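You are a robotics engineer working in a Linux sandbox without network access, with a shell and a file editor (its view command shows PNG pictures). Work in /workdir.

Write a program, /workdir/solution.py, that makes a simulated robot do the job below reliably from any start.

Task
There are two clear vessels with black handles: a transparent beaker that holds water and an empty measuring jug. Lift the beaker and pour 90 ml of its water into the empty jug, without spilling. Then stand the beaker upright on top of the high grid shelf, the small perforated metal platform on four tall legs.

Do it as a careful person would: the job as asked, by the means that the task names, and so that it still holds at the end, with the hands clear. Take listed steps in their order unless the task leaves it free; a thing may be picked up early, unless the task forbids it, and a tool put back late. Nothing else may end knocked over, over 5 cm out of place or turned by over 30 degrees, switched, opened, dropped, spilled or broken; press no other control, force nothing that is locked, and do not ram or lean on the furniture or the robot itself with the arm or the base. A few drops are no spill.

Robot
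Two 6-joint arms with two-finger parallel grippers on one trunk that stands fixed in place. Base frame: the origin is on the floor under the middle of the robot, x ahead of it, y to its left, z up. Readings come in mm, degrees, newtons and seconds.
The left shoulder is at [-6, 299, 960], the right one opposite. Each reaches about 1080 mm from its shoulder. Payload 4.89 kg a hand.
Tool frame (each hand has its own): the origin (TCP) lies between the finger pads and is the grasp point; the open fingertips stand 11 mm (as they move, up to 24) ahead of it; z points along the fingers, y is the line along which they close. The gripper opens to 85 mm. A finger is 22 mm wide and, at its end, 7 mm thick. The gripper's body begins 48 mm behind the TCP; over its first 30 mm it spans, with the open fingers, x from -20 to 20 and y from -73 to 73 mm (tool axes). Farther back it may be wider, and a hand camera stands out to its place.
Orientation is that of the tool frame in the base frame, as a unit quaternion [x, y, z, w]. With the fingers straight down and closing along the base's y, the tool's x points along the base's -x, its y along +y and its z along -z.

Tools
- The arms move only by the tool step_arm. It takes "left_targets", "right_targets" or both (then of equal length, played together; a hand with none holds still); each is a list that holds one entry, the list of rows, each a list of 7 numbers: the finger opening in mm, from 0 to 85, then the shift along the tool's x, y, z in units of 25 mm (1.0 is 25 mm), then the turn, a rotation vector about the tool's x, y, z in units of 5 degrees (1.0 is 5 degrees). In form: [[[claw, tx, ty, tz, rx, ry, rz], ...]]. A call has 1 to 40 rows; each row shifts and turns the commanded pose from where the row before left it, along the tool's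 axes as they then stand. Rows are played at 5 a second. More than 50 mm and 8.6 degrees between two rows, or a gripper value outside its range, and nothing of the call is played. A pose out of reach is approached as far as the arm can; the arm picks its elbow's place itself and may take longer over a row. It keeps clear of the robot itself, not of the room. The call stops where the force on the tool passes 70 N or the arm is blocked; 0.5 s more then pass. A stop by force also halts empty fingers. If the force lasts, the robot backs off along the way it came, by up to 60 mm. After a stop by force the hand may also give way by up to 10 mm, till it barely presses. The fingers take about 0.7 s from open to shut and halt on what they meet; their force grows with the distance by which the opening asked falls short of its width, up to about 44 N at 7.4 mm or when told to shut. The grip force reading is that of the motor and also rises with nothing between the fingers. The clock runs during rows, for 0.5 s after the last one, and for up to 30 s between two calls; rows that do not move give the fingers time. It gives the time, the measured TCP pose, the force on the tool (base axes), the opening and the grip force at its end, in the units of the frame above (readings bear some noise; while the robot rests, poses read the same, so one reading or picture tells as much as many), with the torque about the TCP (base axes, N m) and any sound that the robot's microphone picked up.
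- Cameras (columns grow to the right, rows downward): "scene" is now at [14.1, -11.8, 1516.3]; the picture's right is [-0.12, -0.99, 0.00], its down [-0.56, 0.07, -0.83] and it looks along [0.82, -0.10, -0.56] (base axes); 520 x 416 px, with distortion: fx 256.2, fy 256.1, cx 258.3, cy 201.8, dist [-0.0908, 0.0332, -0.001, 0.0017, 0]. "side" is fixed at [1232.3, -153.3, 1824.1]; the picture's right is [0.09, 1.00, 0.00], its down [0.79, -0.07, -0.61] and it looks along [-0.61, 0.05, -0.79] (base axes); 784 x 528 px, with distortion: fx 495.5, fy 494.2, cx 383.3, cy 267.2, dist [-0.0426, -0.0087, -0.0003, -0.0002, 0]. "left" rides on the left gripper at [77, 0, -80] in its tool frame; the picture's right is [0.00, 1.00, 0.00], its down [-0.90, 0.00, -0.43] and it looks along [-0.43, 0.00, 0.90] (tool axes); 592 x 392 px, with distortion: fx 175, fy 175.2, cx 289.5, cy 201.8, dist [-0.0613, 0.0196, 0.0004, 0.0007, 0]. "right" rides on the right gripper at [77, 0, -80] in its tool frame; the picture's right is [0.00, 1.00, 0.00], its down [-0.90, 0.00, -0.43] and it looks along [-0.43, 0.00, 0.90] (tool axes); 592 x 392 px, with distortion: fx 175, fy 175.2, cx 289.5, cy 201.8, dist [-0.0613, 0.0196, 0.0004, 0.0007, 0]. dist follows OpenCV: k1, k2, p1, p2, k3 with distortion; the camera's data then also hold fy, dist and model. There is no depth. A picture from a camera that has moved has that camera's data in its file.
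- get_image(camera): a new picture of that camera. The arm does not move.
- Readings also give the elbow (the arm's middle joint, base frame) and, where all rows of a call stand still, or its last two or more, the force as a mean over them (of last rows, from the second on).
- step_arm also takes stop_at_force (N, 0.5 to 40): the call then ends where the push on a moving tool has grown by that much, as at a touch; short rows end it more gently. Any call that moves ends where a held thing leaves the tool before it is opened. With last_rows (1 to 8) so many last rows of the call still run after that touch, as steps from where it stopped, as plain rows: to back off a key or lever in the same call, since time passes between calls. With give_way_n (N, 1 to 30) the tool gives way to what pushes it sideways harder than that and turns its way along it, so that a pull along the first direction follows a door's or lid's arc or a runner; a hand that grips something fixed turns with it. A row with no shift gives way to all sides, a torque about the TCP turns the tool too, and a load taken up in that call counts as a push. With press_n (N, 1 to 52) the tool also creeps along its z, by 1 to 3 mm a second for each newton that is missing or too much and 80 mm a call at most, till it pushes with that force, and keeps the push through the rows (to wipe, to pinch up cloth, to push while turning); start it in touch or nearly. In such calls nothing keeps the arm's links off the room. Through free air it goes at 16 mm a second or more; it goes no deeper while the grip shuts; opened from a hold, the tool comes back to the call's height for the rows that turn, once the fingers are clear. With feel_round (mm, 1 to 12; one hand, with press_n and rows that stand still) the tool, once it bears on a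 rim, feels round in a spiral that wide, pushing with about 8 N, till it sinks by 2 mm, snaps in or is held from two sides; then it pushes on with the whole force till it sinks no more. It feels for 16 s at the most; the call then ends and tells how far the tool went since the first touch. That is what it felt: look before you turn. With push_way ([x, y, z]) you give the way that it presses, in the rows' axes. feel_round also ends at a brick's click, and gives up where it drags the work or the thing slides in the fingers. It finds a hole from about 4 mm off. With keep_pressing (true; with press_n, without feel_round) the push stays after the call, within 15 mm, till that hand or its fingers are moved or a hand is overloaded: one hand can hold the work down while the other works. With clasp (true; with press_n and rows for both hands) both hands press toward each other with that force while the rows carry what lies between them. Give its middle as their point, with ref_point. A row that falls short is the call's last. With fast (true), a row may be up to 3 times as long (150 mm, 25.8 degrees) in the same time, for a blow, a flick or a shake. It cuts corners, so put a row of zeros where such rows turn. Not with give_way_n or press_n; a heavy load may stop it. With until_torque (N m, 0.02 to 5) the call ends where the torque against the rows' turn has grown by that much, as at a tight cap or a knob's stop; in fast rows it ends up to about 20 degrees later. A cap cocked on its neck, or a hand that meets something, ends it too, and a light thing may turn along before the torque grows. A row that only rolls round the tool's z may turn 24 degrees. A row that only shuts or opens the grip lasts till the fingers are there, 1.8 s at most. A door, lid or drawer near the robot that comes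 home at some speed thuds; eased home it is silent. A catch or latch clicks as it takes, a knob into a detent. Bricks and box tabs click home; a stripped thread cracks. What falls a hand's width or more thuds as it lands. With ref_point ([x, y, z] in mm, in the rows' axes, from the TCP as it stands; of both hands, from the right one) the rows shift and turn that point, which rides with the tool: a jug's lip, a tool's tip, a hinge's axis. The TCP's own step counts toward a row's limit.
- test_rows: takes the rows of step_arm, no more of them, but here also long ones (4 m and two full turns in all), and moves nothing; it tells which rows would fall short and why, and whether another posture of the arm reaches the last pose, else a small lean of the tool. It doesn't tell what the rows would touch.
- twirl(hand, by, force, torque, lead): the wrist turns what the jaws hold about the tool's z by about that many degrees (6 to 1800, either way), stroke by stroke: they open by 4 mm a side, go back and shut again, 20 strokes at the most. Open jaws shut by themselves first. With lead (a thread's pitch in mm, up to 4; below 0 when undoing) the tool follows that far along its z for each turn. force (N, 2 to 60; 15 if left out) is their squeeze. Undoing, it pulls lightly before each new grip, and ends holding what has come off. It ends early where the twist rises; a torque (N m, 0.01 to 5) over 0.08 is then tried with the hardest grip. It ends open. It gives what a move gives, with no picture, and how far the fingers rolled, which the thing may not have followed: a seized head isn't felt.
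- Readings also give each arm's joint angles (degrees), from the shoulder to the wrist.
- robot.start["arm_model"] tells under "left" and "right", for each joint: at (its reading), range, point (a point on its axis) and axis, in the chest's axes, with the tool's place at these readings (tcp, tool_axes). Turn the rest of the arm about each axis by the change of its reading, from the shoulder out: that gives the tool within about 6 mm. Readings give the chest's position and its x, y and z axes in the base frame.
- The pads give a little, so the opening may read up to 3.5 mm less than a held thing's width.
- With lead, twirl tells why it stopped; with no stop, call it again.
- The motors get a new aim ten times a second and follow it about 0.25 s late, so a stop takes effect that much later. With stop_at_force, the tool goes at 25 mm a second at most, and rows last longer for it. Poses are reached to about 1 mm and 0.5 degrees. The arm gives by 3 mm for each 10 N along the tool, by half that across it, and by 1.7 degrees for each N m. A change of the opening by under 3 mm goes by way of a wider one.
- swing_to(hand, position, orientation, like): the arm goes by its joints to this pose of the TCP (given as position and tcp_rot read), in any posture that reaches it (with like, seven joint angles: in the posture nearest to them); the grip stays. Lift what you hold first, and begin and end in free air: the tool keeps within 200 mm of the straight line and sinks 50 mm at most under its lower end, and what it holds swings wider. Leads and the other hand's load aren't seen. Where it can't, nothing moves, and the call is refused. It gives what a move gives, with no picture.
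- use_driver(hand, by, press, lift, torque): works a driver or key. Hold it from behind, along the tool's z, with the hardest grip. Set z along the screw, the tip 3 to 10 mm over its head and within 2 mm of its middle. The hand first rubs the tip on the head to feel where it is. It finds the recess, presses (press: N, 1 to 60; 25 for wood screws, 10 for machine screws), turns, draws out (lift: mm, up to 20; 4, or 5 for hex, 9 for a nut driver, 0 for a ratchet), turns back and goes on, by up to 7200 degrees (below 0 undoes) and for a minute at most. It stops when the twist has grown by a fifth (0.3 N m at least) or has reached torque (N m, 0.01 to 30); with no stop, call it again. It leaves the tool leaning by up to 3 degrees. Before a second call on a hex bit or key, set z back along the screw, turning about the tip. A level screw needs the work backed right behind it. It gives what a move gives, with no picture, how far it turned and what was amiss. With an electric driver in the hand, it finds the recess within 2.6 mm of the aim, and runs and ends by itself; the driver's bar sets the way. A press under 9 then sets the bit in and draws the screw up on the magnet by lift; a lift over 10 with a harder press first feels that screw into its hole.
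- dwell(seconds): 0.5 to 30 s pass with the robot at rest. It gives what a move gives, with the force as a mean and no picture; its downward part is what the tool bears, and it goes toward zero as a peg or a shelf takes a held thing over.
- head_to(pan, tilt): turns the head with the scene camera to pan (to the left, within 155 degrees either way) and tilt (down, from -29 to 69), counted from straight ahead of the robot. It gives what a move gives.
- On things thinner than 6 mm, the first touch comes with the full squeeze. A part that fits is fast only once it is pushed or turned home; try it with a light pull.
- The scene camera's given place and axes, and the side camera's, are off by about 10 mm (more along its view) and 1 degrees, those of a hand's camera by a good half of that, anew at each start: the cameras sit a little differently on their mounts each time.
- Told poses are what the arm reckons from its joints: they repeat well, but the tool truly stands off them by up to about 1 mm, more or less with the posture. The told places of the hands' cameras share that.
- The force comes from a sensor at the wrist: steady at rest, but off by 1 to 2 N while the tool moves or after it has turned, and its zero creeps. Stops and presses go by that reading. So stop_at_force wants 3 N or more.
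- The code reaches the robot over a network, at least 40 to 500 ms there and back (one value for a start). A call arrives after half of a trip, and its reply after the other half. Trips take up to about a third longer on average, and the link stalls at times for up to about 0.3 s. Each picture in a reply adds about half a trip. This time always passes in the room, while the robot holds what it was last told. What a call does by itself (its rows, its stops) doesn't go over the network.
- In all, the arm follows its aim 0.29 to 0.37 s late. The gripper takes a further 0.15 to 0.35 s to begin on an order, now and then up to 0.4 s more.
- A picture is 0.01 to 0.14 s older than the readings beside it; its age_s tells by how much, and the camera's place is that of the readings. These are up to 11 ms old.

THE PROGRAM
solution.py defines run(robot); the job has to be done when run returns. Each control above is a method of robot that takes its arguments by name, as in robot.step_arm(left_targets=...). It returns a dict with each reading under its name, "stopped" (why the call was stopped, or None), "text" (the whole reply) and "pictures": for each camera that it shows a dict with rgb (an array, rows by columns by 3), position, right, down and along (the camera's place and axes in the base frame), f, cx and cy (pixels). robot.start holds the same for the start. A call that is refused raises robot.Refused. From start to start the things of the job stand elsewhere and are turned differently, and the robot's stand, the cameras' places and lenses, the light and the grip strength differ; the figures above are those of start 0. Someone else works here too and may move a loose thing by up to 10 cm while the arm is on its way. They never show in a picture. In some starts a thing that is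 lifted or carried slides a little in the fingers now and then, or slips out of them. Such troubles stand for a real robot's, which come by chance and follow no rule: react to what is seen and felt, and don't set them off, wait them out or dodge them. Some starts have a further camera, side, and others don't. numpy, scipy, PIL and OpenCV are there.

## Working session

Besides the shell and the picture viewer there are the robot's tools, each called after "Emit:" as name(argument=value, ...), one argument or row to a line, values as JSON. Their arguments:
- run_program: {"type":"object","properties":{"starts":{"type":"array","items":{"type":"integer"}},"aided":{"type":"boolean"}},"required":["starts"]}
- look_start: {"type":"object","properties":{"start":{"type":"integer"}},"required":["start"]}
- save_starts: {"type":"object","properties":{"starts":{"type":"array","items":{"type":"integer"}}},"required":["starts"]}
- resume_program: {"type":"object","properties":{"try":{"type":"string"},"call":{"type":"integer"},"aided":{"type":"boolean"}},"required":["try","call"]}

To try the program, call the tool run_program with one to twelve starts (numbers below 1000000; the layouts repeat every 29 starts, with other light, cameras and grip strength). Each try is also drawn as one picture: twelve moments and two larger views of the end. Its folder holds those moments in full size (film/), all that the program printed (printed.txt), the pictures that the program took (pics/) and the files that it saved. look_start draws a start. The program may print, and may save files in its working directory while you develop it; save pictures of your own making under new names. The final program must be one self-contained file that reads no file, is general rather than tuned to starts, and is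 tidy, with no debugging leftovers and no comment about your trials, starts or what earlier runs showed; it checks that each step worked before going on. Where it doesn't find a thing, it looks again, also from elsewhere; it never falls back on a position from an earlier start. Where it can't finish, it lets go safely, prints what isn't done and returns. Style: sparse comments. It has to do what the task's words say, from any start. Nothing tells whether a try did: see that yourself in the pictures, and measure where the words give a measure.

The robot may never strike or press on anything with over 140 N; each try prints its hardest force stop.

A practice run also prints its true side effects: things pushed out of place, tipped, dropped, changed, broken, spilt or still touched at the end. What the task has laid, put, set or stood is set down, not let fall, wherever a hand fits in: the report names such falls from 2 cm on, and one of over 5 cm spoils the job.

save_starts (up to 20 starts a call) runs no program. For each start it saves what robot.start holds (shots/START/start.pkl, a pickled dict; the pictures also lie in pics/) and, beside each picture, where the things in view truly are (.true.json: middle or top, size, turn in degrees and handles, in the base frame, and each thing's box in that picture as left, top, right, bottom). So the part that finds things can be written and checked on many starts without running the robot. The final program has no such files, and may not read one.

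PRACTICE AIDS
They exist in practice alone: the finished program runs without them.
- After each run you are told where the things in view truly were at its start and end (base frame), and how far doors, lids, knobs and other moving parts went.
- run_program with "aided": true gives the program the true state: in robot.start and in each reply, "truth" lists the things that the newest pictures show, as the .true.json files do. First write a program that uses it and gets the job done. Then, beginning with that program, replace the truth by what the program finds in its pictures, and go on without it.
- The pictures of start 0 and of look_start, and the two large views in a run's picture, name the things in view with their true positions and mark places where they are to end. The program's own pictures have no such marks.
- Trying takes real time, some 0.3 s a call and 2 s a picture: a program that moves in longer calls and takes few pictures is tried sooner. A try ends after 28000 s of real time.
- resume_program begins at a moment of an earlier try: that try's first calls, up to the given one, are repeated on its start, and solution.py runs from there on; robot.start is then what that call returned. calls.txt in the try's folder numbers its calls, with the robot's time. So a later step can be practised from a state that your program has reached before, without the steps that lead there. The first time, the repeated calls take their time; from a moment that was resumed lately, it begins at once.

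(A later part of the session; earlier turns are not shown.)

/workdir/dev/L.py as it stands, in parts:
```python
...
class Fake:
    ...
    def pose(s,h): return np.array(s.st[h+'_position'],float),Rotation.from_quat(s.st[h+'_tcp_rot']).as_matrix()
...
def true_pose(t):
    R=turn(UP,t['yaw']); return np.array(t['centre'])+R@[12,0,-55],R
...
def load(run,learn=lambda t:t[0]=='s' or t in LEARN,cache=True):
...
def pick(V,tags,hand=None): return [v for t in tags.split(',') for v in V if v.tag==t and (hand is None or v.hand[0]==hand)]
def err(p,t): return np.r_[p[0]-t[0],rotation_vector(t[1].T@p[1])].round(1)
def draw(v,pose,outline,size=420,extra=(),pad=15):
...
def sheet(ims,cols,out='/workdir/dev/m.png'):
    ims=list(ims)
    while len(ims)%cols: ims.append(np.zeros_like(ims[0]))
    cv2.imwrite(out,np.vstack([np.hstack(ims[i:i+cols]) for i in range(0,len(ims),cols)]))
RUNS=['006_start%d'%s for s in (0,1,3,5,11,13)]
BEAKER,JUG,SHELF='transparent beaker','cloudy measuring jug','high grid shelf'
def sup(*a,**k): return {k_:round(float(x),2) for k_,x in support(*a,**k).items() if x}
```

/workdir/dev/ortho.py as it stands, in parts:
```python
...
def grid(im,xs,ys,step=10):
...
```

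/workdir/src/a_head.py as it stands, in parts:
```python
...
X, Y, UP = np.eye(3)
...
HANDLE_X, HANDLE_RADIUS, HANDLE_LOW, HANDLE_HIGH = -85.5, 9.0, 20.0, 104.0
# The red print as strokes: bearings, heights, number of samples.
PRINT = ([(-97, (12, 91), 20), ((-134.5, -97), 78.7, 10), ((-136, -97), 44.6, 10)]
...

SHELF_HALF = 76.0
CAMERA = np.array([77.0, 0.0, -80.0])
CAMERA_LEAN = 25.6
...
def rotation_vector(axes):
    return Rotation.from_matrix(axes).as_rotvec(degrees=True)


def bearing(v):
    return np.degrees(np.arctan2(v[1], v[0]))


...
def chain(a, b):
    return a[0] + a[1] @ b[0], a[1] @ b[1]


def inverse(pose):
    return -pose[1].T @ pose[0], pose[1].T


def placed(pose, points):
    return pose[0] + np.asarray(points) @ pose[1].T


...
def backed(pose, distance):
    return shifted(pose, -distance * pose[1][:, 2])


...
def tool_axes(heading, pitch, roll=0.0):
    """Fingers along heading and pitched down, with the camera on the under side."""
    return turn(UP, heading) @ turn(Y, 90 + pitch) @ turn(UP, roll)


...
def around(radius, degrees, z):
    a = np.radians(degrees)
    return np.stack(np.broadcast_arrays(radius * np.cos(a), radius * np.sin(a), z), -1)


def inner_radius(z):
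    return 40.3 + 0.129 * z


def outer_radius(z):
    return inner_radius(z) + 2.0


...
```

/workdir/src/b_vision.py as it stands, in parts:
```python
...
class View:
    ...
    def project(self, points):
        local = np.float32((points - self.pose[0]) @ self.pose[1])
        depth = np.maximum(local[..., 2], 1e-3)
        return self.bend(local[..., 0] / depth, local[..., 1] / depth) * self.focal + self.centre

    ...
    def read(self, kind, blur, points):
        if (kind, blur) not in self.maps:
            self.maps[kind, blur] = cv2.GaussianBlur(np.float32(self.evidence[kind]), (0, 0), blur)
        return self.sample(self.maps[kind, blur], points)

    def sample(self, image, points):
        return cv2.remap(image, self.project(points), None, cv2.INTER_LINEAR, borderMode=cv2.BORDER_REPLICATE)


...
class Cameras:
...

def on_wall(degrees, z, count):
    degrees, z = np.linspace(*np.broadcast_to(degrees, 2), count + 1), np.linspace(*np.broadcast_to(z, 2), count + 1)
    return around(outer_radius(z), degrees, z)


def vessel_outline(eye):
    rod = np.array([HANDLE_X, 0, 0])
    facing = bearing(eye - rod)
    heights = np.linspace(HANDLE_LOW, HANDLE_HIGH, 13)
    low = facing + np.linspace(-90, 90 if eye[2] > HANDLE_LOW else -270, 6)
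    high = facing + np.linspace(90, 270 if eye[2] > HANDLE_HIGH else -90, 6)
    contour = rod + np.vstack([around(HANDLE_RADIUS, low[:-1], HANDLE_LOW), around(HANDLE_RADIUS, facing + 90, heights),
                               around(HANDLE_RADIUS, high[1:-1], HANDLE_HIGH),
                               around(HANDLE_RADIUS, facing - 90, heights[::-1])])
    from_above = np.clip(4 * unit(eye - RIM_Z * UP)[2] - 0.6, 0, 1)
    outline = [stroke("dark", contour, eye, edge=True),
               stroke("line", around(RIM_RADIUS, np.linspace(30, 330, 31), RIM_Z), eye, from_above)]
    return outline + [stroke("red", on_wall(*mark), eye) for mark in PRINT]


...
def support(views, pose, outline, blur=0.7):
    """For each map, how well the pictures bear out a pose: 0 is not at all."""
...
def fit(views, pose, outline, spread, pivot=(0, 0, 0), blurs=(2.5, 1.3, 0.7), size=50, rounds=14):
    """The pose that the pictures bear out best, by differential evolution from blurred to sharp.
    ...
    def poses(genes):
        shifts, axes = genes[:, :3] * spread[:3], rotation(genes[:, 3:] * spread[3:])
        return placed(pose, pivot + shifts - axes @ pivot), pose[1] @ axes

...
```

View /workdir/dev/m.png

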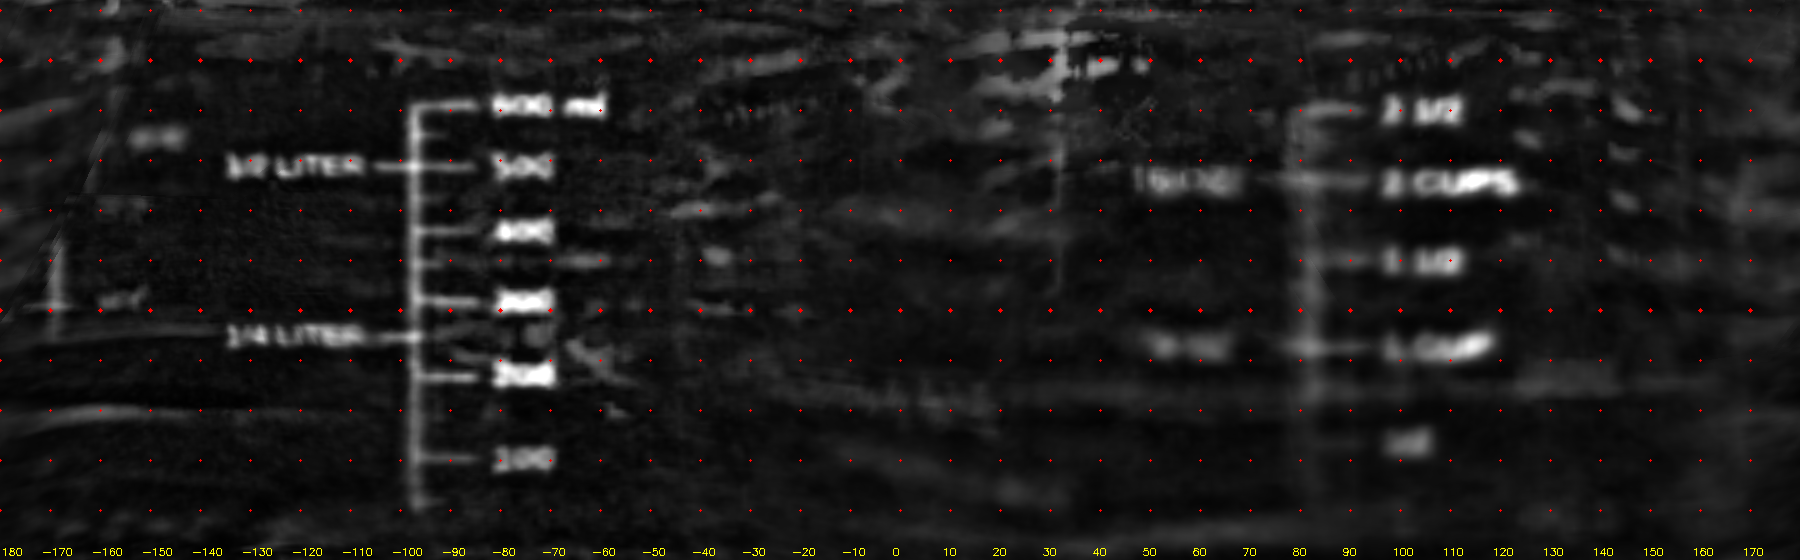

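```bash
cd /workdir && python3 - <<'E'
import re
p='/workdir/src/a_head.py'; s=open(p).read()
a=s.index("# The red print"); b=s.index("\nSHELF_HALF")
s=s[:a]+'''# The two red scales, as strokes: bearings, heights.
PRINT = [(-97, (12, 91)), ((-97, -69), 20.4), ((-97, -69), 36.8), ((-134, -97), 44.6), ((-97, -69), 51.9),
         ((-97, -69), 65.8), ((-134, -69), 78.7), ((-97, -58), 90.9),
         (83, (24, 90)), ((83, 106), 23.5), ((50, 118), 42.5), ((83, 112), 59.6), ((47, 123), 75.3), ((83, 112), 89.8)]
'''+s[b:]
open(p,'w').write(s)
p='/workdir/src/b_vision.py'; s=open(p).read()
a=s.index("def on_wall"); b=s.index("def vessel_outline")
s=s[:a]+'''def on_wall(degrees, z):
    ends = np.transpose(np.broadcast_arrays(degrees, z))
    degrees, z = np.linspace(*ends, 2 + int(np.linalg.norm(ends[1] - ends[0]) / 6)).T
    return around(outer_radius(z), degrees, z)


'''+s[b:]
open(p,'w').write(s)
E
cd dev && cat > t5.py <<'E'
from L import *
G=backed((np.array([HANDLE_X,0,65]),tool_axes(63,42)),5)
ims=[]
for run in RUNS:
    V,C=load(run); print(run)
    for v in pick(V,'held,lift,lift3,over2,t44,p62,p65.5,up1,above,down','l'):
        p0=chain(v.tool,inverse(G)); t=time.time()
        p=fit([v],chain(p0,(-12*UP,np.eye(3))),vessel_outline,[10,10,20,20,20,25],pivot=(HANDLE_X,0,75),blurs=(6,4,2.5,1.3,.7),size=150)
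        T=v.truth[BEAKER]; t=time.time()-t
        print('  ',v.tag.ljust(6),(placed(p,[-12,0,55])-T['centre']).round(1),(placed(p,[HANDLE_X,0,62])-T['handles'][0]).round(1),'tilt',round(np.degrees(np.arccos(p[1][2,2]))),T['tilt'],'yaw',round(bearing(p[1][:,0])),T['yaw'],rotation_vector(p0[1].T@p[1]).round(1),sup([v],p,vessel_outline),round(t,1))
        if v.tag in('over2','p62'): ims.append(draw(v,p,vessel_outline,480))
sheet(ims,4)
E
python3 t5.py
```

```text
006_start0
   held   [-0.3 -2.7  2. ] [ 0.9 -2.7 -4.7] tilt 1 0 yaw -114 -113.0 [-0.1 -1.  -1.3] {'dark': 0.14, 'red': 0.17} 0.3
   lift   [-0.4 -2.4  1.7] [ 1.9 -2.9 -3.6] tilt 0 0 yaw -115 -114.0 [-0.2 -0.4 -1.8] {'dark': 0.35, 'red': 0.19} 0.3
   lift3  [-0.5 -2.   1.7] [ 1.3 -2.2 -3.7] tilt 0 1 yaw -115 -113.0 [-0.1 -0.  -1.9] {'dark': 0.27, 'red': 0.2} 0.3
   over2  [-0.2 -2.5  0.9] [ 1.8 -2.6 -5. ] tilt 0 0 yaw -102 -100.0 [ 0.2  0.  -1.9] {'dark': 0.43, 'red': 0.19} 0.3
   t44    [-0.7 -1.9  0.7] [ 1.7  1.7 -4. ] tilt 44 44 yaw -102 -101.0 [ 0.1  0.3 -1.6] {'dark': 0.4, 'red': 0.18} 0.3
   p62    [-0.5 -1.7 -0.6] [ 1.7  3.2 -2.3] tilt 62 62 yaw -104 -101.0 [ 0.1  0.3 -1.7] {'dark': 0.38, 'red': 0.18} 0.3
   p65.5  [-0.7 -2.  -0.1] [ 1.8  3.3 -2.3] tilt 66 65 yaw -104 -101.0 [ 0.1  0.1 -1.8] {'dark': 0.39, 'red': 0.19} 0.3
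   up1    [-0.6 -2.5  1.1] [ 1.3 -2.5 -4.4] tilt 0 0 yaw -102 -100.0 [-0.1  0.1 -1.8] {'dark': 0.44, 'red': 0.19} 0.3
   above  [-0.8 -1.4  2.1] [ 1.1 -2.  -4.2] tilt 0 0 yaw -122 -120.0 [ 0.1 -0.  -1.8] {'dark': 0.3, 'red': 0.2} 0.3
   down   [-0.4 -1.8  2.2] [ 0.4 -2.4 -3.9] tilt 0 0 yaw -122 -120.0 [ 0.  0. -2.] {'dark': 0.36, 'red': 0.17} 0.3
006_start1
   held   [-0.6 -1.8  0.1] [ 0.8 -1.9 -6. ] tilt 0 0 yaw -114 -113.0 [-0.1 -0.4 -1.6] {'dark': 0.28, 'red': 0.19} 0.3
   lift   [-0.2 -0.9  0.1] [ 1.6 -2.1 -6.2] tilt 0 0 yaw -115 -113.0 [ 0.  -0.4 -1.7] {'dark': 0.42, 'red': 0.21} 0.3
   lift3  [-0.3 -0.8  0.5] [ 1.6 -1.1 -6. ] tilt 0 0 yaw -115 -113.0 [ 0.3 -0.1 -1.6] {'dark': 0.38, 'red': 0.21} 0.3
   over2  [-0.6 -0.8  0.8] [ 1.  -0.8 -4.6] tilt 0 0 yaw -102 -100.0 [ 0.   0.3 -1.6] {'dark': 0.47, 'red': 0.21} 0.3
   t44    [ 0.2 -1.5  0.1] [ 2.5  2.  -3.5] tilt 44 44 yaw -102 -100.0 [-0.2  0.4 -1.6] {'dark': 0.46, 'red': 0.16} 0.3
   p62    [-0.1 -1.9 -1. ] [ 2.   2.4 -2.7] tilt 62 62 yaw -104 -101.0 [-0.3  0.4 -1.6] {'dark': 0.44, 'red': 0.18} 0.3
   p65.5  [-0.3 -1.6 -1.1] [ 2.3  3.6 -3.3] tilt 66 65 yaw -105 -101.0 [-0.3  0.3 -1.6] {'dark': 0.44, 'red': 0.19} 0.3
   up1    [-0.1 -0.9  1. ] [ 1.8 -0.9 -4.6] tilt 0 0 yaw -102 -100.0 [ 0.   0.4 -1.7] {'dark': 0.49, 'red': 0.2} 0.3
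   above  [-0.8 -1.4  0.6] [ 1.1 -2.  -5.6] tilt 0 0 yaw -122 -121.0 [-0.   0.1 -1.6] {'dark': 0.37, 'red': 0.21} 0.3
   down   [-1.  -1.   0.3] [ 1.4 -1.3 -5.6] tilt 0 0 yaw -121 -120.0 [-0.1  0.3 -1.7] {'dark': 0.41, 'red': 0.22} 0.3
006_start3
   held   [-0.3 -3.3 -0.9] [ 0.9 -3.2 -7.9] tilt 1 0 yaw -114 -113.0 [-0.5 -0.7 -1.2] {'dark': 0.11, 'red': 0.1} 0.3
   lift   [-0.5 -0.6 -0.8] [ 0.5 -0.6 -6.6] tilt 11 11 yaw -129 -128.0 [-10.7   3.8 -15.7] {'dark': 0.3, 'red': 0.17} 0.3
   lift3  [-0.8 -1.1 -0.7] [ 0.5 -1.2 -6.3] tilt 11 11 yaw -129 -128.0 [-10.7   4.  -15.9] {'dark': 0.33, 'red': 0.19} 0.3
   over2  [-0.4 -1.2 -0.5] [ 0.7 -1.  -6.7] tilt 10 10 yaw -114 -113.0 [ -9.8   4.2 -13.8] {'dark': 0.35, 'red': 0.17} 0.3
   t44    [-0.5 -1.4 -1.2] [ 1.8  2.7 -5.1] tilt 49 49 yaw -124 -122.0 [ -6.7   2.6 -16.6] {'dark': 0.36, 'red': 0.16} 0.4
   p62    [ 0.  -0.8 -1.3] [ 1.8  3.4 -3.8] tilt 67 67 yaw -133 -130.0 [-10.    4.  -15.3] {'dark': 0.36, 'red': 0.2} 0.3
   p65.5  [-0.2 -1.5 -1.5] [ 1.   4.2 -3.6] tilt 71 71 yaw -137 -135.0 [-10.1   4.1 -15.3] {'dark': 0.35, 'red': 0.2} 0.3
   up1    [-0.1 -1.7 -0.5] [ 0.3 -1.2 -6. ] tilt 15 15 yaw -117 -115.0 [-13.7   4.9 -16.2] {'dark': 0.44, 'red': 0.17} 0.3
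   above  [-0.8 -1.3 -0.6] [-1.2 -0.1 -5.7] tilt 20 20 yaw -137 -136.0 [-18.8   6.7 -16. ] {'dark': 0.35, 'red': 0.25} 0.3
   down   [-0.8 -1.   0.1] [-0.2 -1.4 -6.4] tilt 13 13 yaw -143 -141.0 [-15.2   3.3 -22.6] {'dark': 0.33, 'red': 0.24} 0.3
006_start5
   held   [ -1.6   8.9 -13.1] [-6.2  8.5 -5.6] tilt 18 0 yaw -109 -113.0 [-14.   10.1   5.6] {'dark': 0.26, 'red': 0.03} 0.3
   lift   [-0.1 -1.6 -0.4] [ 1.2 -1.  -5.6] tilt 4 4 yaw -114 -113.0 [-3.3  2.  -1.1] {'dark': 0.43, 'red': 0.16} 0.3
   lift3  [-0.2 -1.   0.4] [ 1.1 -1.3 -5.2] tilt 4 4 yaw -114 -113.0 [-3.4  2.2 -1.1] {'dark': 0.4, 'red': 0.17} 0.2
   over2  [ 0.  -1.9  0.1] [ 1.2 -1.1 -4.9] tilt 4 4 yaw -101 -99.0 [-3.5  2.6 -1. ] {'dark': 0.46, 'red': 0.13} 0.3
   t44    [-0.3 -1.2 -0.7] [ 1.9  2.8 -5.1] tilt 46 46 yaw -102 -100.0 [-3.6  2.2 -1.2] {'dark': 0.4, 'red': 0.1} 0.2
   p62    [-0.6 -0.5 -0.9] [ 2.2  3.9 -2.8] tilt 64 64 yaw -102 -98.0 [-3.4  2.2 -1. ] {'dark': 0.42, 'red': 0.12} 0.3
   p65.5  [ 0.1 -0.7 -1.3] [ 1.6  4.  -2.6] tilt 68 67 yaw -103 -99.0 [-3.3  2.2 -1. ] {'dark': 0.41, 'red': 0.12} 0.3
   up1    [-0.  -2.1  0.5] [ 1.8 -1.4 -5.7] tilt 4 4 yaw -101 -100.0 [-3.4  2.1 -1. ] {'dark': 0.48, 'red': 0.13} 0.3
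   above  [-0.6 -1.4 -0.2] [ 1.5 -1.9 -5.5] tilt 4 4 yaw -121 -120.0 [-3.5  2.3 -1.1] {'dark': 0.37, 'red': 0.17} 0.3
   down   [-0.3 -1.2  0.1] [ 1.4 -2.  -5.9] tilt 3 3 yaw -122 -120.0 [-3.4  2.1 -1.1] {'dark': 0.4, 'red': 0.17} 0.3
006_start11
   held   [  5.8   8.5 -13.4] [-4.6  9.3 -3.8] tilt 19 0 yaw -104 -113.0 [-15.5  11.4  10.3] {'dark': 0.2, 'red': 0.06} 0.3
   lift   [ 0.3 -0.8  0.3] [ 2.3 -1.1 -4.5] tilt 0 0 yaw -115 -113.0 [-0.3  0.4 -2.2] {'dark': 0.37, 'red': 0.14} 0.3
   lift3  [0.5 0.1 0.3] [ 2.  -0.5 -5.2] tilt 1 0 yaw -115 -114.0 [-0.2  0.4 -2.2] {'dark': 0.32, 'red': 0.15} 0.3
   over2  [-0.4 -0.3  1. ] [ 2.1 -0.5 -5.4] tilt 1 0 yaw -102 -101.0 [-0.3  0.4 -1.9] {'dark': 0.35, 'red': 0.14} 0.3
   t44    [-7.2 -4.5 14.1] [-4.2 10.3 -1.3] tilt 35 44 yaw -103 -101.0 [ 17.1 -12.   -0.3] {'dark': 0.42, 'red': 0.09} 0.3
   p62    [-0.2 -0.4  0.3] [ 2.8  3.6 -2.5] tilt 62 62 yaw -105 -102.0 [-0.4  0.4 -2.1] {'dark': 0.41, 'red': 0.18} 0.3
   p65.5  [ 0.1 -0.3  0.2] [ 3.1  4.  -2.1] tilt 65 65 yaw -105 -101.0 [-0.5  0.6 -2.3] {'dark': 0.42, 'red': 0.14} 0.3
   up1    [ 0.2 -0.  -0.1] [ 2.3 -0.1 -4.7] tilt 0 0 yaw -102 -100.0 [-0.2  0.6 -1.9] {'dark': 0.37, 'red': 0.14} 0.3
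   above  [-0.1  1.2 -0.2] [ 1.3  0.7 -5.4] tilt 1 0 yaw -122 -121.0 [-0.4  0.5 -1.5] {'dark': 0.32, 'red': 0.13} 0.3
   down   [-0.5  0.5  0.3] [ 1.2 -0.1 -5.4] tilt 0 0 yaw -122 -121.0 [-0.4  0.5 -1.7] {'dark': 0.36, 'red': 0.14} 0.3
006_start13
   held   [-2.4  3.2 -6.4] [ 2.1  0.  -5.7] tilt 11 0 yaw -116 -113.0 [-9.3  5.8 -2.6] {'dark': 0.18, 'red': 0.09} 0.3
   lift   [ 0.4 -0.6  0.7] [ 1.8 -0.5 -5.7] tilt 3 3 yaw -113 -112.0 [-2.8  1.7 -0.4] {'dark': 0.42, 'red': 0.17} 0.3
   lift3  [-0.1  0.2  0.7] [ 1.5  0.1 -4.7] tilt 4 3 yaw -114 -112.0 [-3.1  2.  -0.5] {'dark': 0.39, 'red': 0.2} 0.3
   over2  [-7.9  0.8  0.5] [ 1.8 -0.4 -4.7] tilt 4 3 yaw -108 -100.0 [-3.2  1.6 -7.3] {'dark': 0.5, 'red': 0.07} 0.3
   t44    [-0.1 -0.7  0.5] [ 1.6  2.5 -3. ] tilt 46 46 yaw -102 -100.0 [-1.5  0.7 -0.4] {'dark': 0.49, 'red': 0.16} 0.2
   p62    [ 0.3 -0.9  0.3] [ 1.8  4.1 -2.2] tilt 63 62 yaw -101 -98.0 [-1.5  0.9 -0.4] {'dark': 0.5, 'red': 0.17} 0.2
   p65.5  [-0.2 -1.1 -0.1] [ 2.7  3.9 -2.1] tilt 66 66 yaw -101 -98.0 [-1.4  0.8 -0.5] {'dark': 0.49, 'red': 0.17} 0.3
   up1    [ 0.2 -0.4  0.3] [ 1.6 -0.1 -4.7] tilt 1 1 yaw -100 -99.0 [-1.4  0.8 -0.4] {'dark': 0.51, 'red': 0.14} 0.3
   above  [ 0.2 -0.5  0.6] [ 1.3 -1.1 -5.9] tilt 1 1 yaw -120 -119.0 [-1.3  0.7 -0.4] {'dark': 0.4, 'red': 0.18} 0.3
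   down   [ 0.  -0.7  0.7] [ 1.6 -1.5 -5.4] tilt 1 1 yaw -121 -120.0 [-1.4  0.4 -0.4] {'dark': 0.44, 'red': 0.17} 0.2
```

View /workdir/dev/m.png

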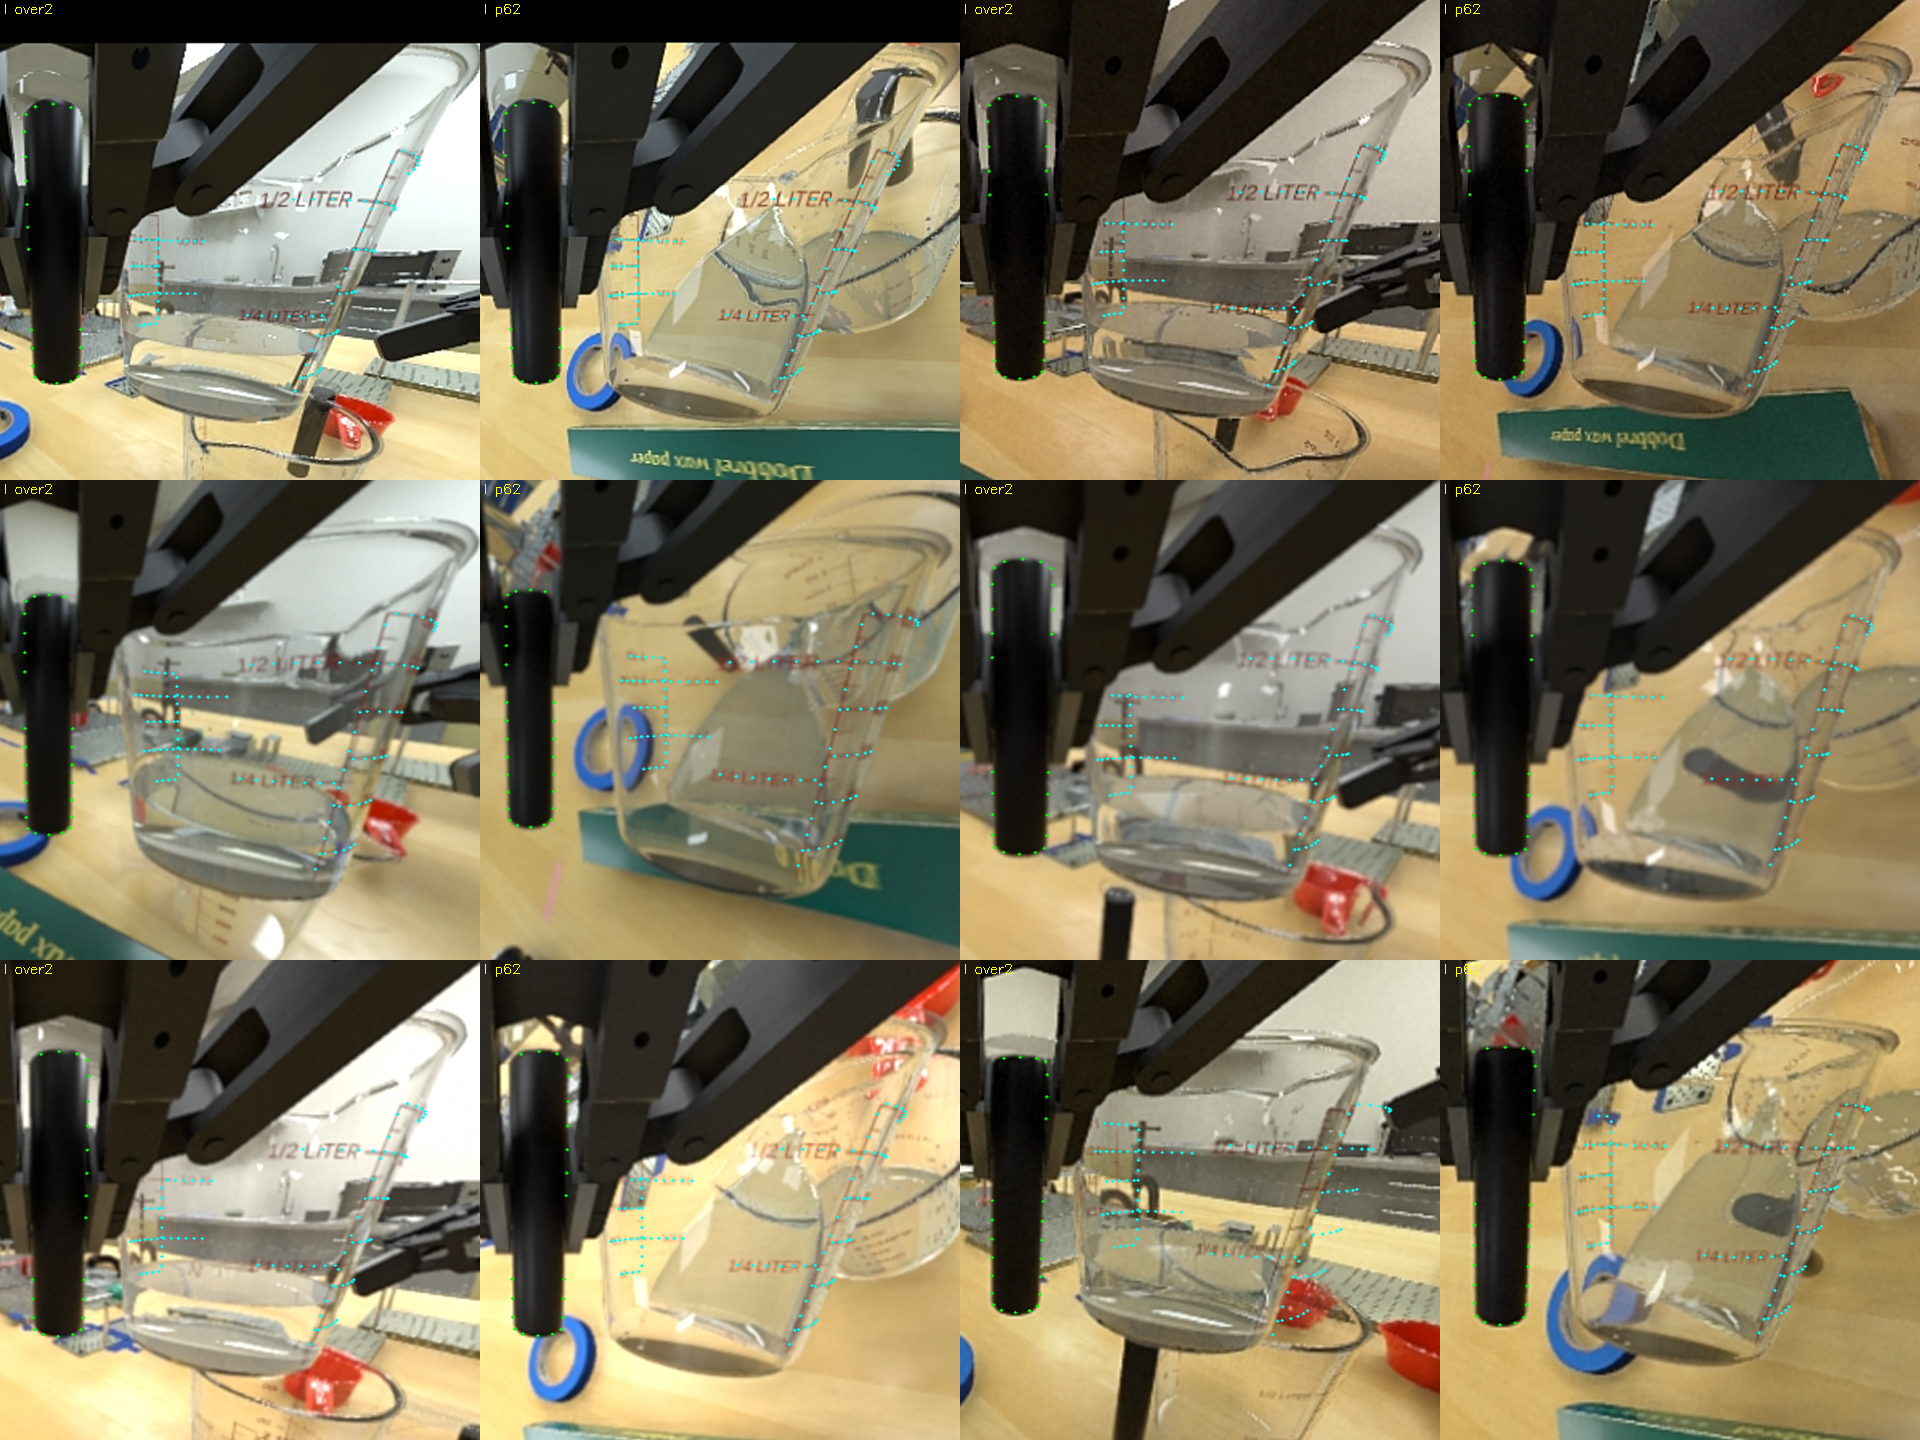

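```bash
cd /workdir/dev && cat > t6.py <<'E'
from L import *
G=backed((np.array([HANDLE_X,0,65]),tool_axes(63,42)),5)
def inhand(v):
    p0=chain(v.tool,inverse(G))
    c=[fit([v],chain(p0,(-z*UP,np.eye(3))),vessel_outline,np.array([10,10,20,20,20,25])*k,pivot=(HANDLE_X,0,75),blurs=(4,2.5,1.3,.7),size=120) for z,k in ((0,.3),(20,.3),(12,1))]
    p=max(c,key=lambda p:support([v],p,vessel_outline)['red'])
    return fit([v],p,vessel_outline,[1.5]*6,pivot=(-40,0,60),blurs=(.7,.7),size=80)
if __name__=='__main__':
  out={}
  for run in RUNS:
    V,C=load(run); S=[v for v in V if v.tag[0]=='s']
    W=pick(V,'e0,e1,e2,end')+([] if run[-2:] in('t3','13') else pick(V,'w0,w1,w2,w3')+[v for v in S if v.hand=='right'])
    T=true_pose(W[0].truth[JUG]); J=fit(W,T,vessel_outline,[4,4,4,0,0,4]); print(run,err(J,T))
    out[run]={'J':J,**{v.tag:inhand(v) for v in pick(V,'lift3,over2,t44,p58,p62,p64.5,p65.5,up1,above','l')}}
  pickle.dump(out,open('cache/poses.pkl','wb'))
E
python3 t6.py; cat > t7.py <<'E'
from L import *
PO=pickle.load(open('cache/poses.pkl','rb'))
def unwrap(v,p):
    b=bearing(placed(inverse(p),v.pose[0]))
    A,Z=np.meshgrid(b+np.arange(-90,270,1.),np.arange(40,-6,-.2))
    im=cv2.remap(v.rgb,v.project(placed(p,around(inner_radius(Z),A,Z))),None,cv2.INTER_CUBIC)[...,::-1].copy()
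    for z in (0,10,20,30): im[int((40-z)*5),::15]=(0,0,255)
    cv2.putText(im,v.tag,(3,12),0,.4,(0,255,255)); return im
ims=[]
for run in RUNS:
    V,C=load(run)
    ims+=[unwrap(v,PO[run]['J']) for v in pick(V,'e0,end,e1')]+[unwrap(v,PO[run][v.tag]) for v in pick(V,'over2,up1')]
sheet(ims,5)
E
python3 t7.py
```

```text
006_start0 [1.3 1.9 0.  0.  0.  1.1]
006_start1 [ 0.3 -0.5 -0.9  0.   0.   0.7]
006_start3 [-0.1  2.3 -0.9  0.   0.  -0.2]
006_start5 [-0.4  0.2 -0.1  0.   0.   0.3]
006_start11 [-0.1  0.8  2.3  0.   0.  -1.4]
006_start13 [ 0.4  1.4  0.   0.   0.  -1.3]
```

View /workdir/dev/m.png

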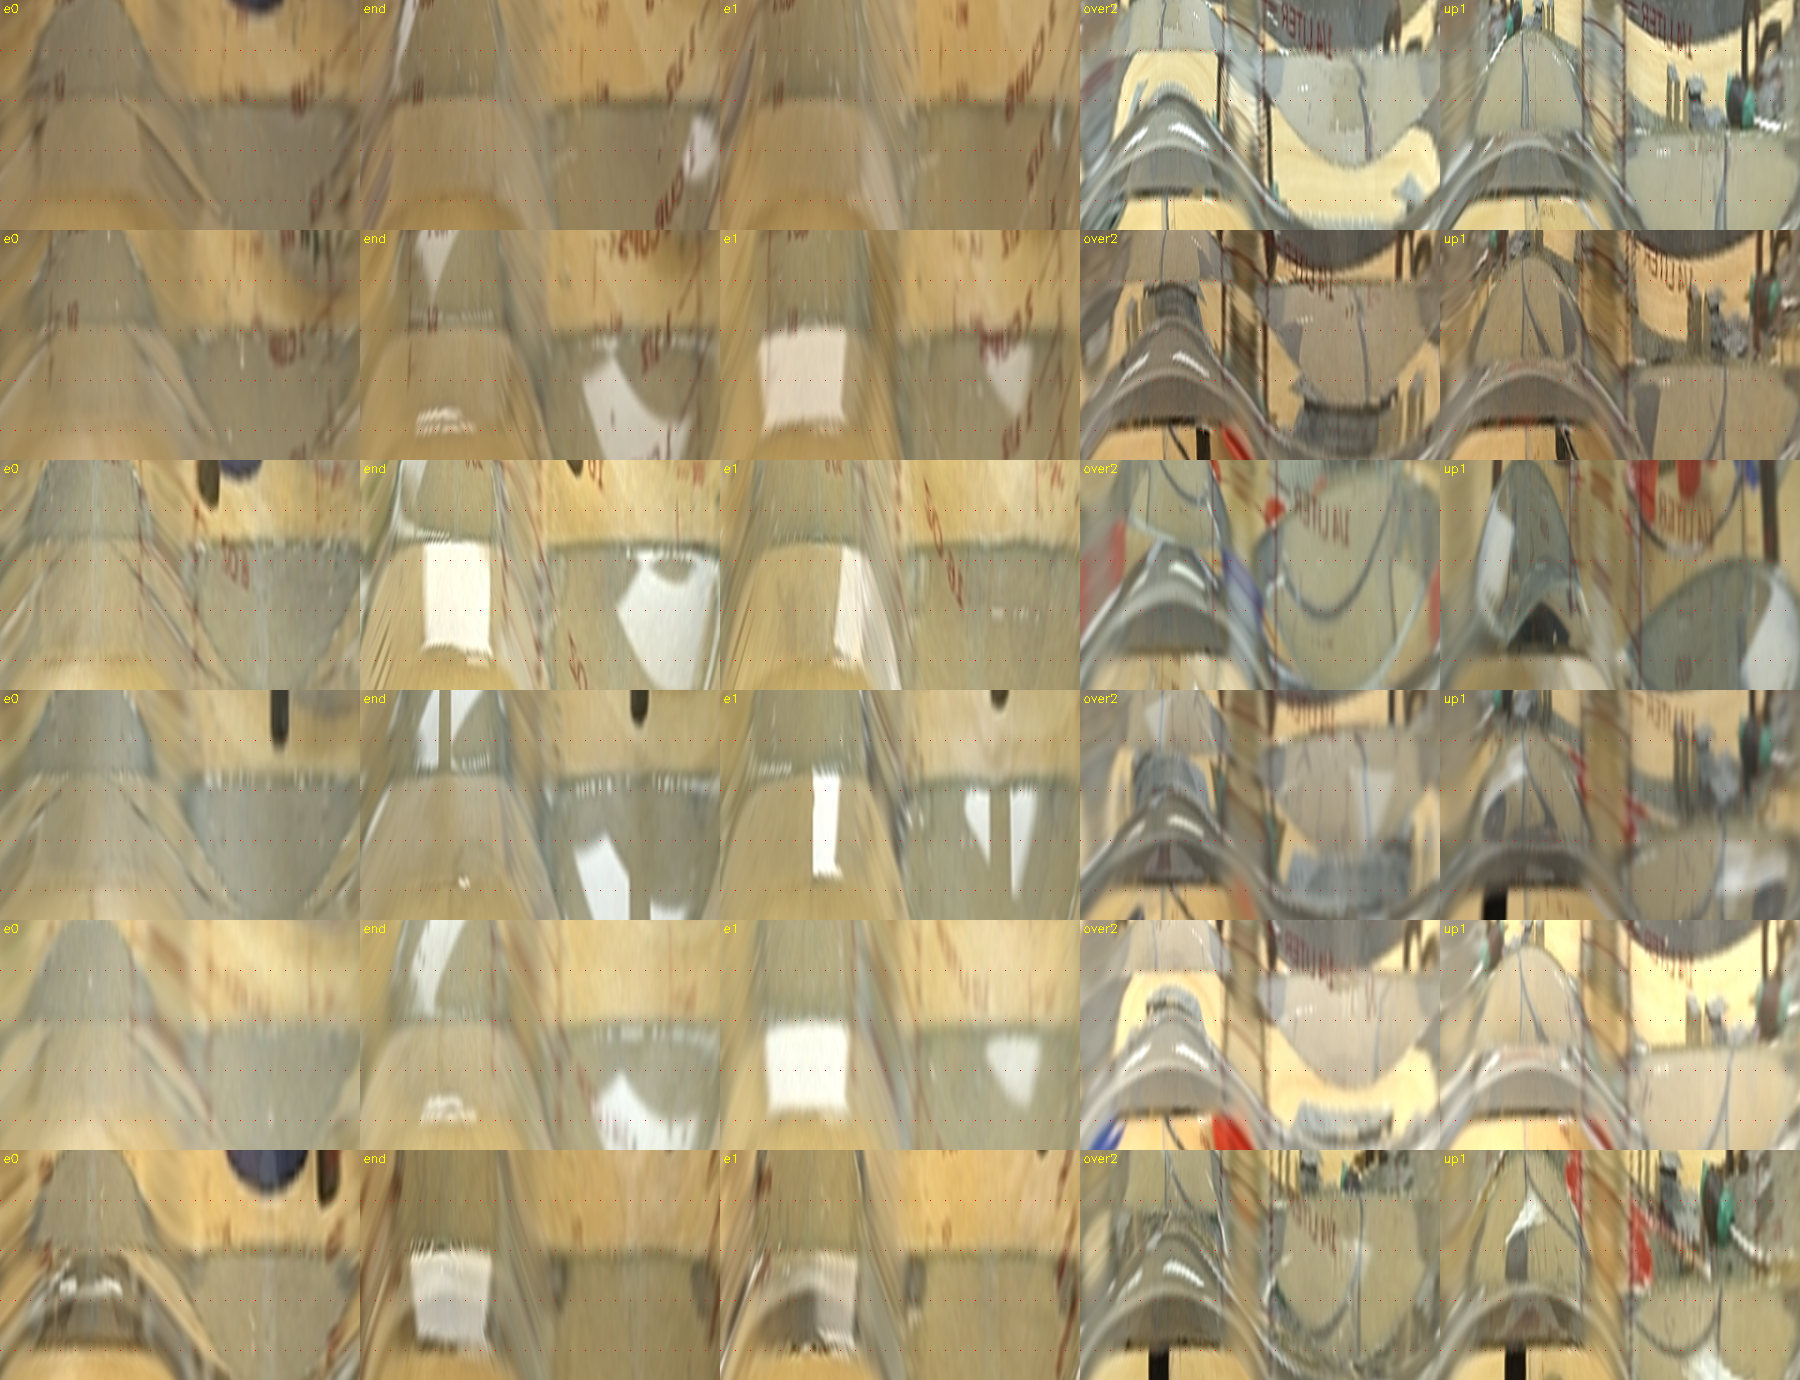

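```bash
cd /workdir/dev && cat > t8.py <<'E'
from L import *
import matplotlib; matplotlib.use('Agg'); import matplotlib.pyplot as plt
PO=pickle.load(open('cache/poses.pkl','rb'))
H=np.arange(-6,45,.2)
def strip(v,p,a0,a1):
    A=bearing(placed(inverse(p),v.pose[0]))+np.arange(a0,a1,2.)
    up=p[1][2]; slope=around(1,A,0)@up/up[2]
    Z=(H[:,None]-40.3*slope)/(1+.129*slope)
    return np.log(v.sample(np.float32(v.rgb),placed(p,around(inner_radius(Z),A,Z)))+10)
fig,ax=plt.subplots(6,6,figsize=(20,14))
for i,run in enumerate(RUNS):
    V,C=load(run); o=[]
    for j,v in enumerate(pick(V,'e0,end,e1,over2,up1,above')):
        p=PO[run]['J' if j<3 else v.tag]; a=ax[i,j]; r=[]
        for (a0,a1),ls,sg in (((-45,45),'-',1),((120,240),'--',-1)):
            s=strip(v,p,a0,a1); d=ndimage.gaussian_filter1d(s,3,0,order=1)*5
            c=np.tanh((d[...,2]-d[...,0])/.1).mean(1); l=-np.tanh(d[...,0]/.1).mean(1)
            a.plot(H,c,'b'+ls); a.plot(H,l,'r'+ls); m=(H>7)&(H<35)
            r+=[H[m][(sg*c)[m].argmax()],H[m][(sg*l)[m].argmax()]]
        a.grid(); a.set_title(run+v.tag); o.append(v.tag+str(np.round(r,1)))
    print(run,*o)
plt.tight_layout(); plt.savefig('m.png',dpi=90)
E
python3 t8.py
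```

```text
Traceback (most recent call last):
  File "/workdir/dev/t8.py", line 2, in <module>
    import matplotlib; matplotlib.use('Agg'); import matplotlib.pyplot as plt
    ^^^^^^^^^^^^^^^^^
ModuleNotFoundError: No module named 'matplotlib'
```

View /workdir/dev/m.png

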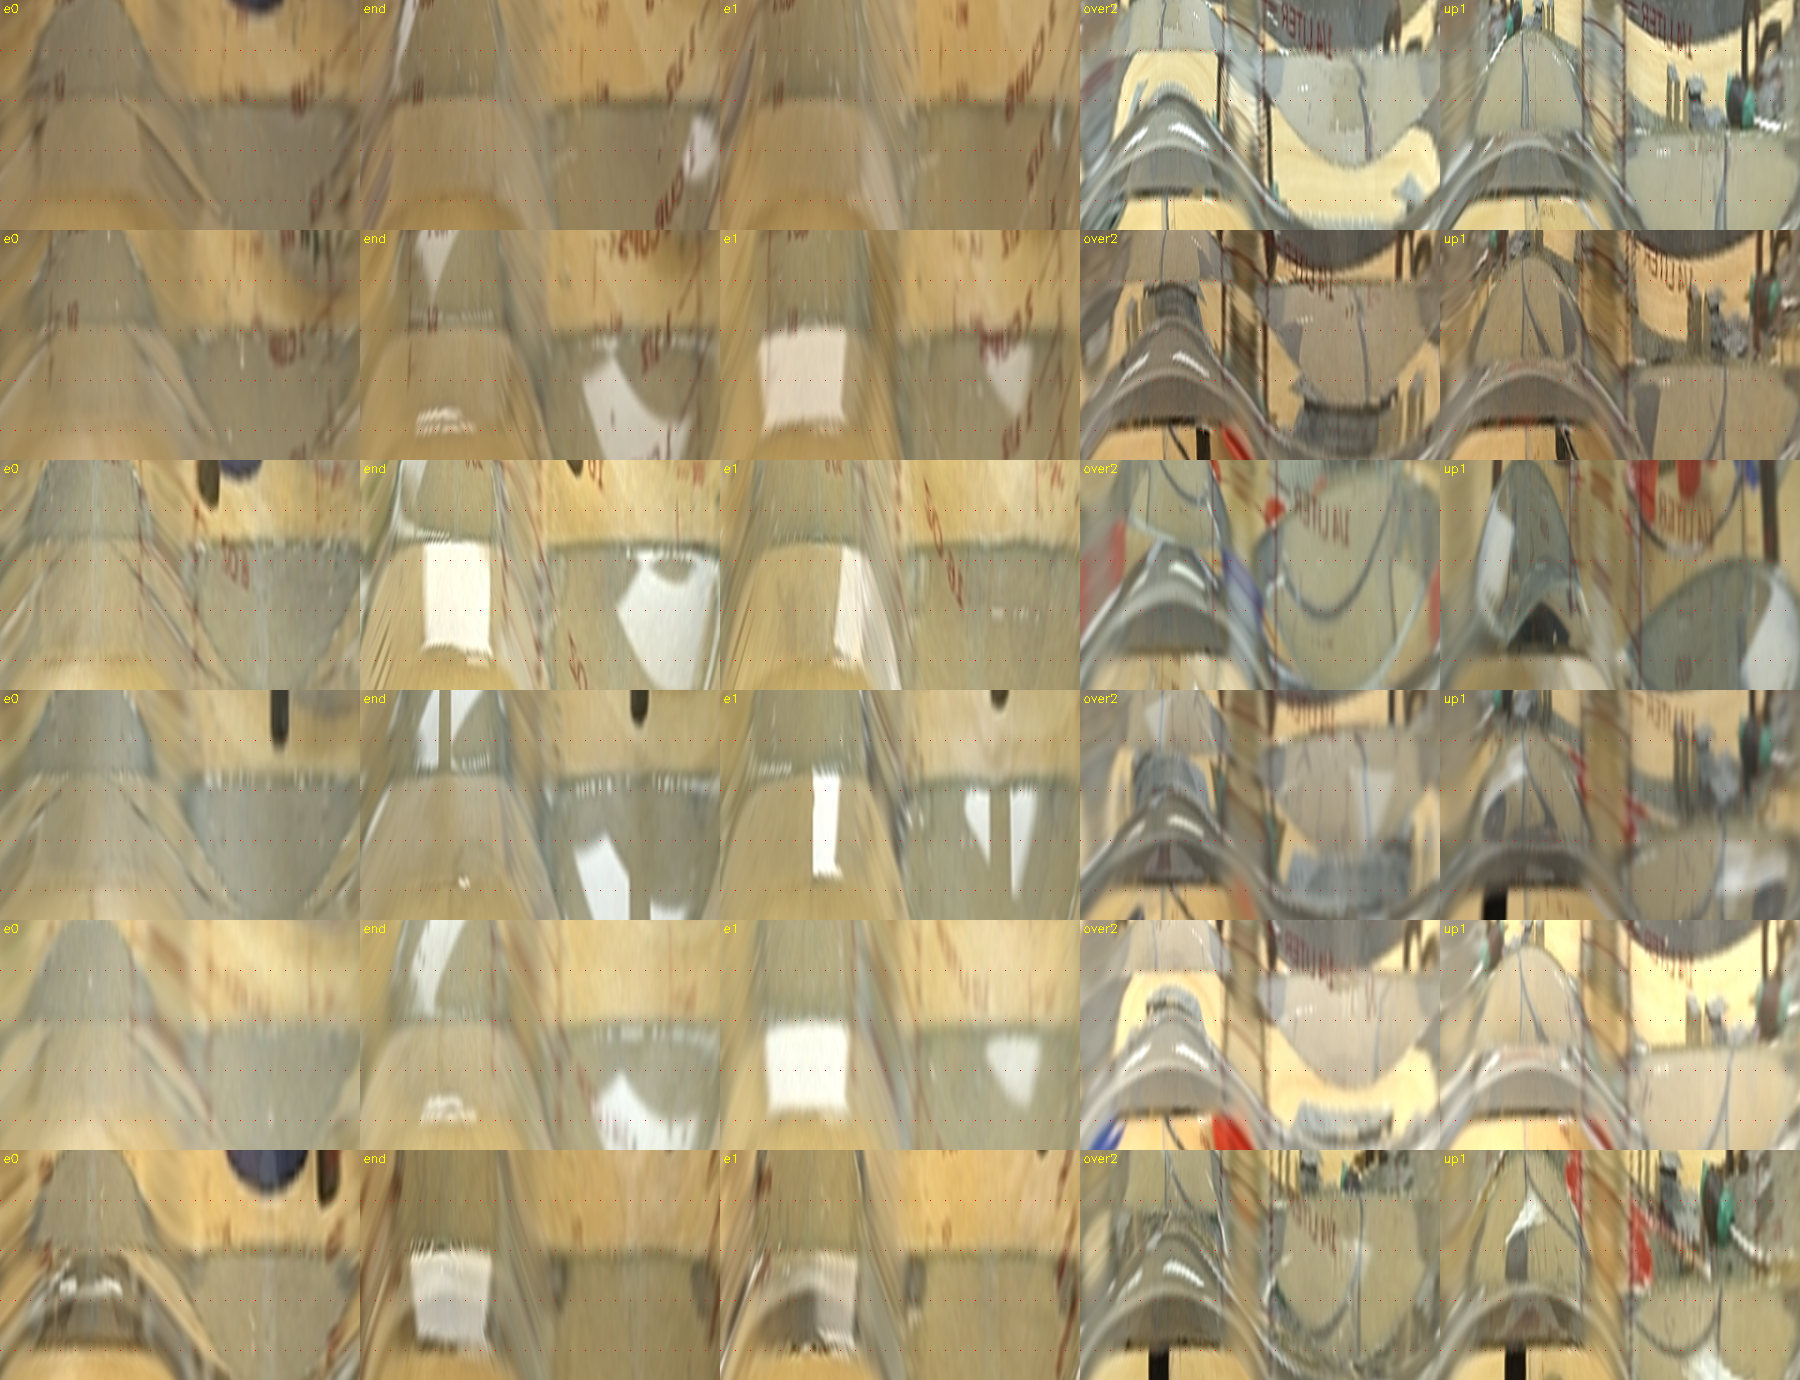

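```bash
cd /workdir/dev && cat >> L.py <<'E'
def plot(x,curves,title='',w=300,h=170,lim=1):
    im=np.full((h,w,3),255,np.uint8); fx=lambda t:(t-x[0])/(x[-1]-x[0])*w
    for g in range(0,200,10): cv2.line(im,(int(fx(g)),0),(int(fx(g)),h),(200,200,200))
    cv2.line(im,(0,h//2),(w,h//2),(200,200,200)); cv2.rectangle(im,(0,0),(w,h),(0,0,0))
    for c,col in zip(curves,[(255,0,0),(0,0,255),(200,200,0),(0,160,255),(0,0,0)]):
        cv2.polylines(im,[np.int32(np.c_[fx(x),h/2*(1-c/lim)]*16)],False,col,1,cv2.LINE_AA,4)
    cv2.putText(im,title,(3,12),0,.4,(0,0,0)); return im
E
python3 - <<'E'
s=open('t8.py').read()
s=s.replace("import matplotlib; matplotlib.use('Agg'); import matplotlib.pyplot as plt\n","").replace("fig,ax=plt.subplots(6,6,figsize=(20,14))","ims=[]").replace("a=ax[i,j]","cs=[]").replace("a.plot(H,c,'b'+ls); a.plot(H,l,'r'+ls)","cs+=[c,l]").replace("a.grid(); a.set_title(run+v.tag)","ims.append(plot(H,cs,run+v.tag))").replace("plt.tight_layout(); plt.savefig('m.png',dpi=90)","sheet(ims,6)")
open('t8.py','w').write(s)
E
python3 t8.py
```

```text
006_start0 e0[22.4 20.6 18.8 21.2] end[18.4 20.4 19.  20.8] e1[22.  20.  21.2 20.2] over2[30.  29.6 29.  26.2] up1[34.8 12.2 23.8 25. ] above[13.6 33.4  7.  33.8]
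006_start1 e0[19.4 21.  21.8 20.8] end[21.4 20.  19.4 21. ] e1[14.8 20.2 17.8 20.2] over2[11.  15.4 28.6 30. ] up1[31.6 14.4 20.4 17.4] above[13.4 12.2 14.4 34.8]
006_start3 e0[23.2 24.  23.  24.4] end[34.8 23.2 22.8 24. ] e1[24.4 23.  25.4 23.8] over2[10.2  7.6 28.4  7. ] up1[ 8.6 12.2  9.2  9.6] above[25.  15.  14.  31.4]
006_start5 e0[22.4 23.2 22.8 23.6] end[23.8 22.6 22.8 24. ] e1[21.2 22.4 21.4 22.8] over2[21.8 17.4 29.2 30.4] up1[34.4 33.8 31.2 22.6] above[10.6 12.8 29.2 17.4]
006_start11 e0[18.4 19.6 19.8 19.6] end[19.8 19.  19.2 20.2] e1[ 7.  19.4 17.6 19.4] over2[30.4 30.  28.6 21. ] up1[ 9.8 15.2 13.4 23.8] above[15.6 13.4 15.2 28.2]
006_start13 e0[10.4 13.8 19.  21. ] end[ 7.  19.6 22.2 20. ] e1[11.2 19.4 22.  20. ] over2[12.6 19.4 34.2 32. ] up1[ 8.6 34.4 34.6 32. ] above[13.2 34.8 13.2 29.2]
```

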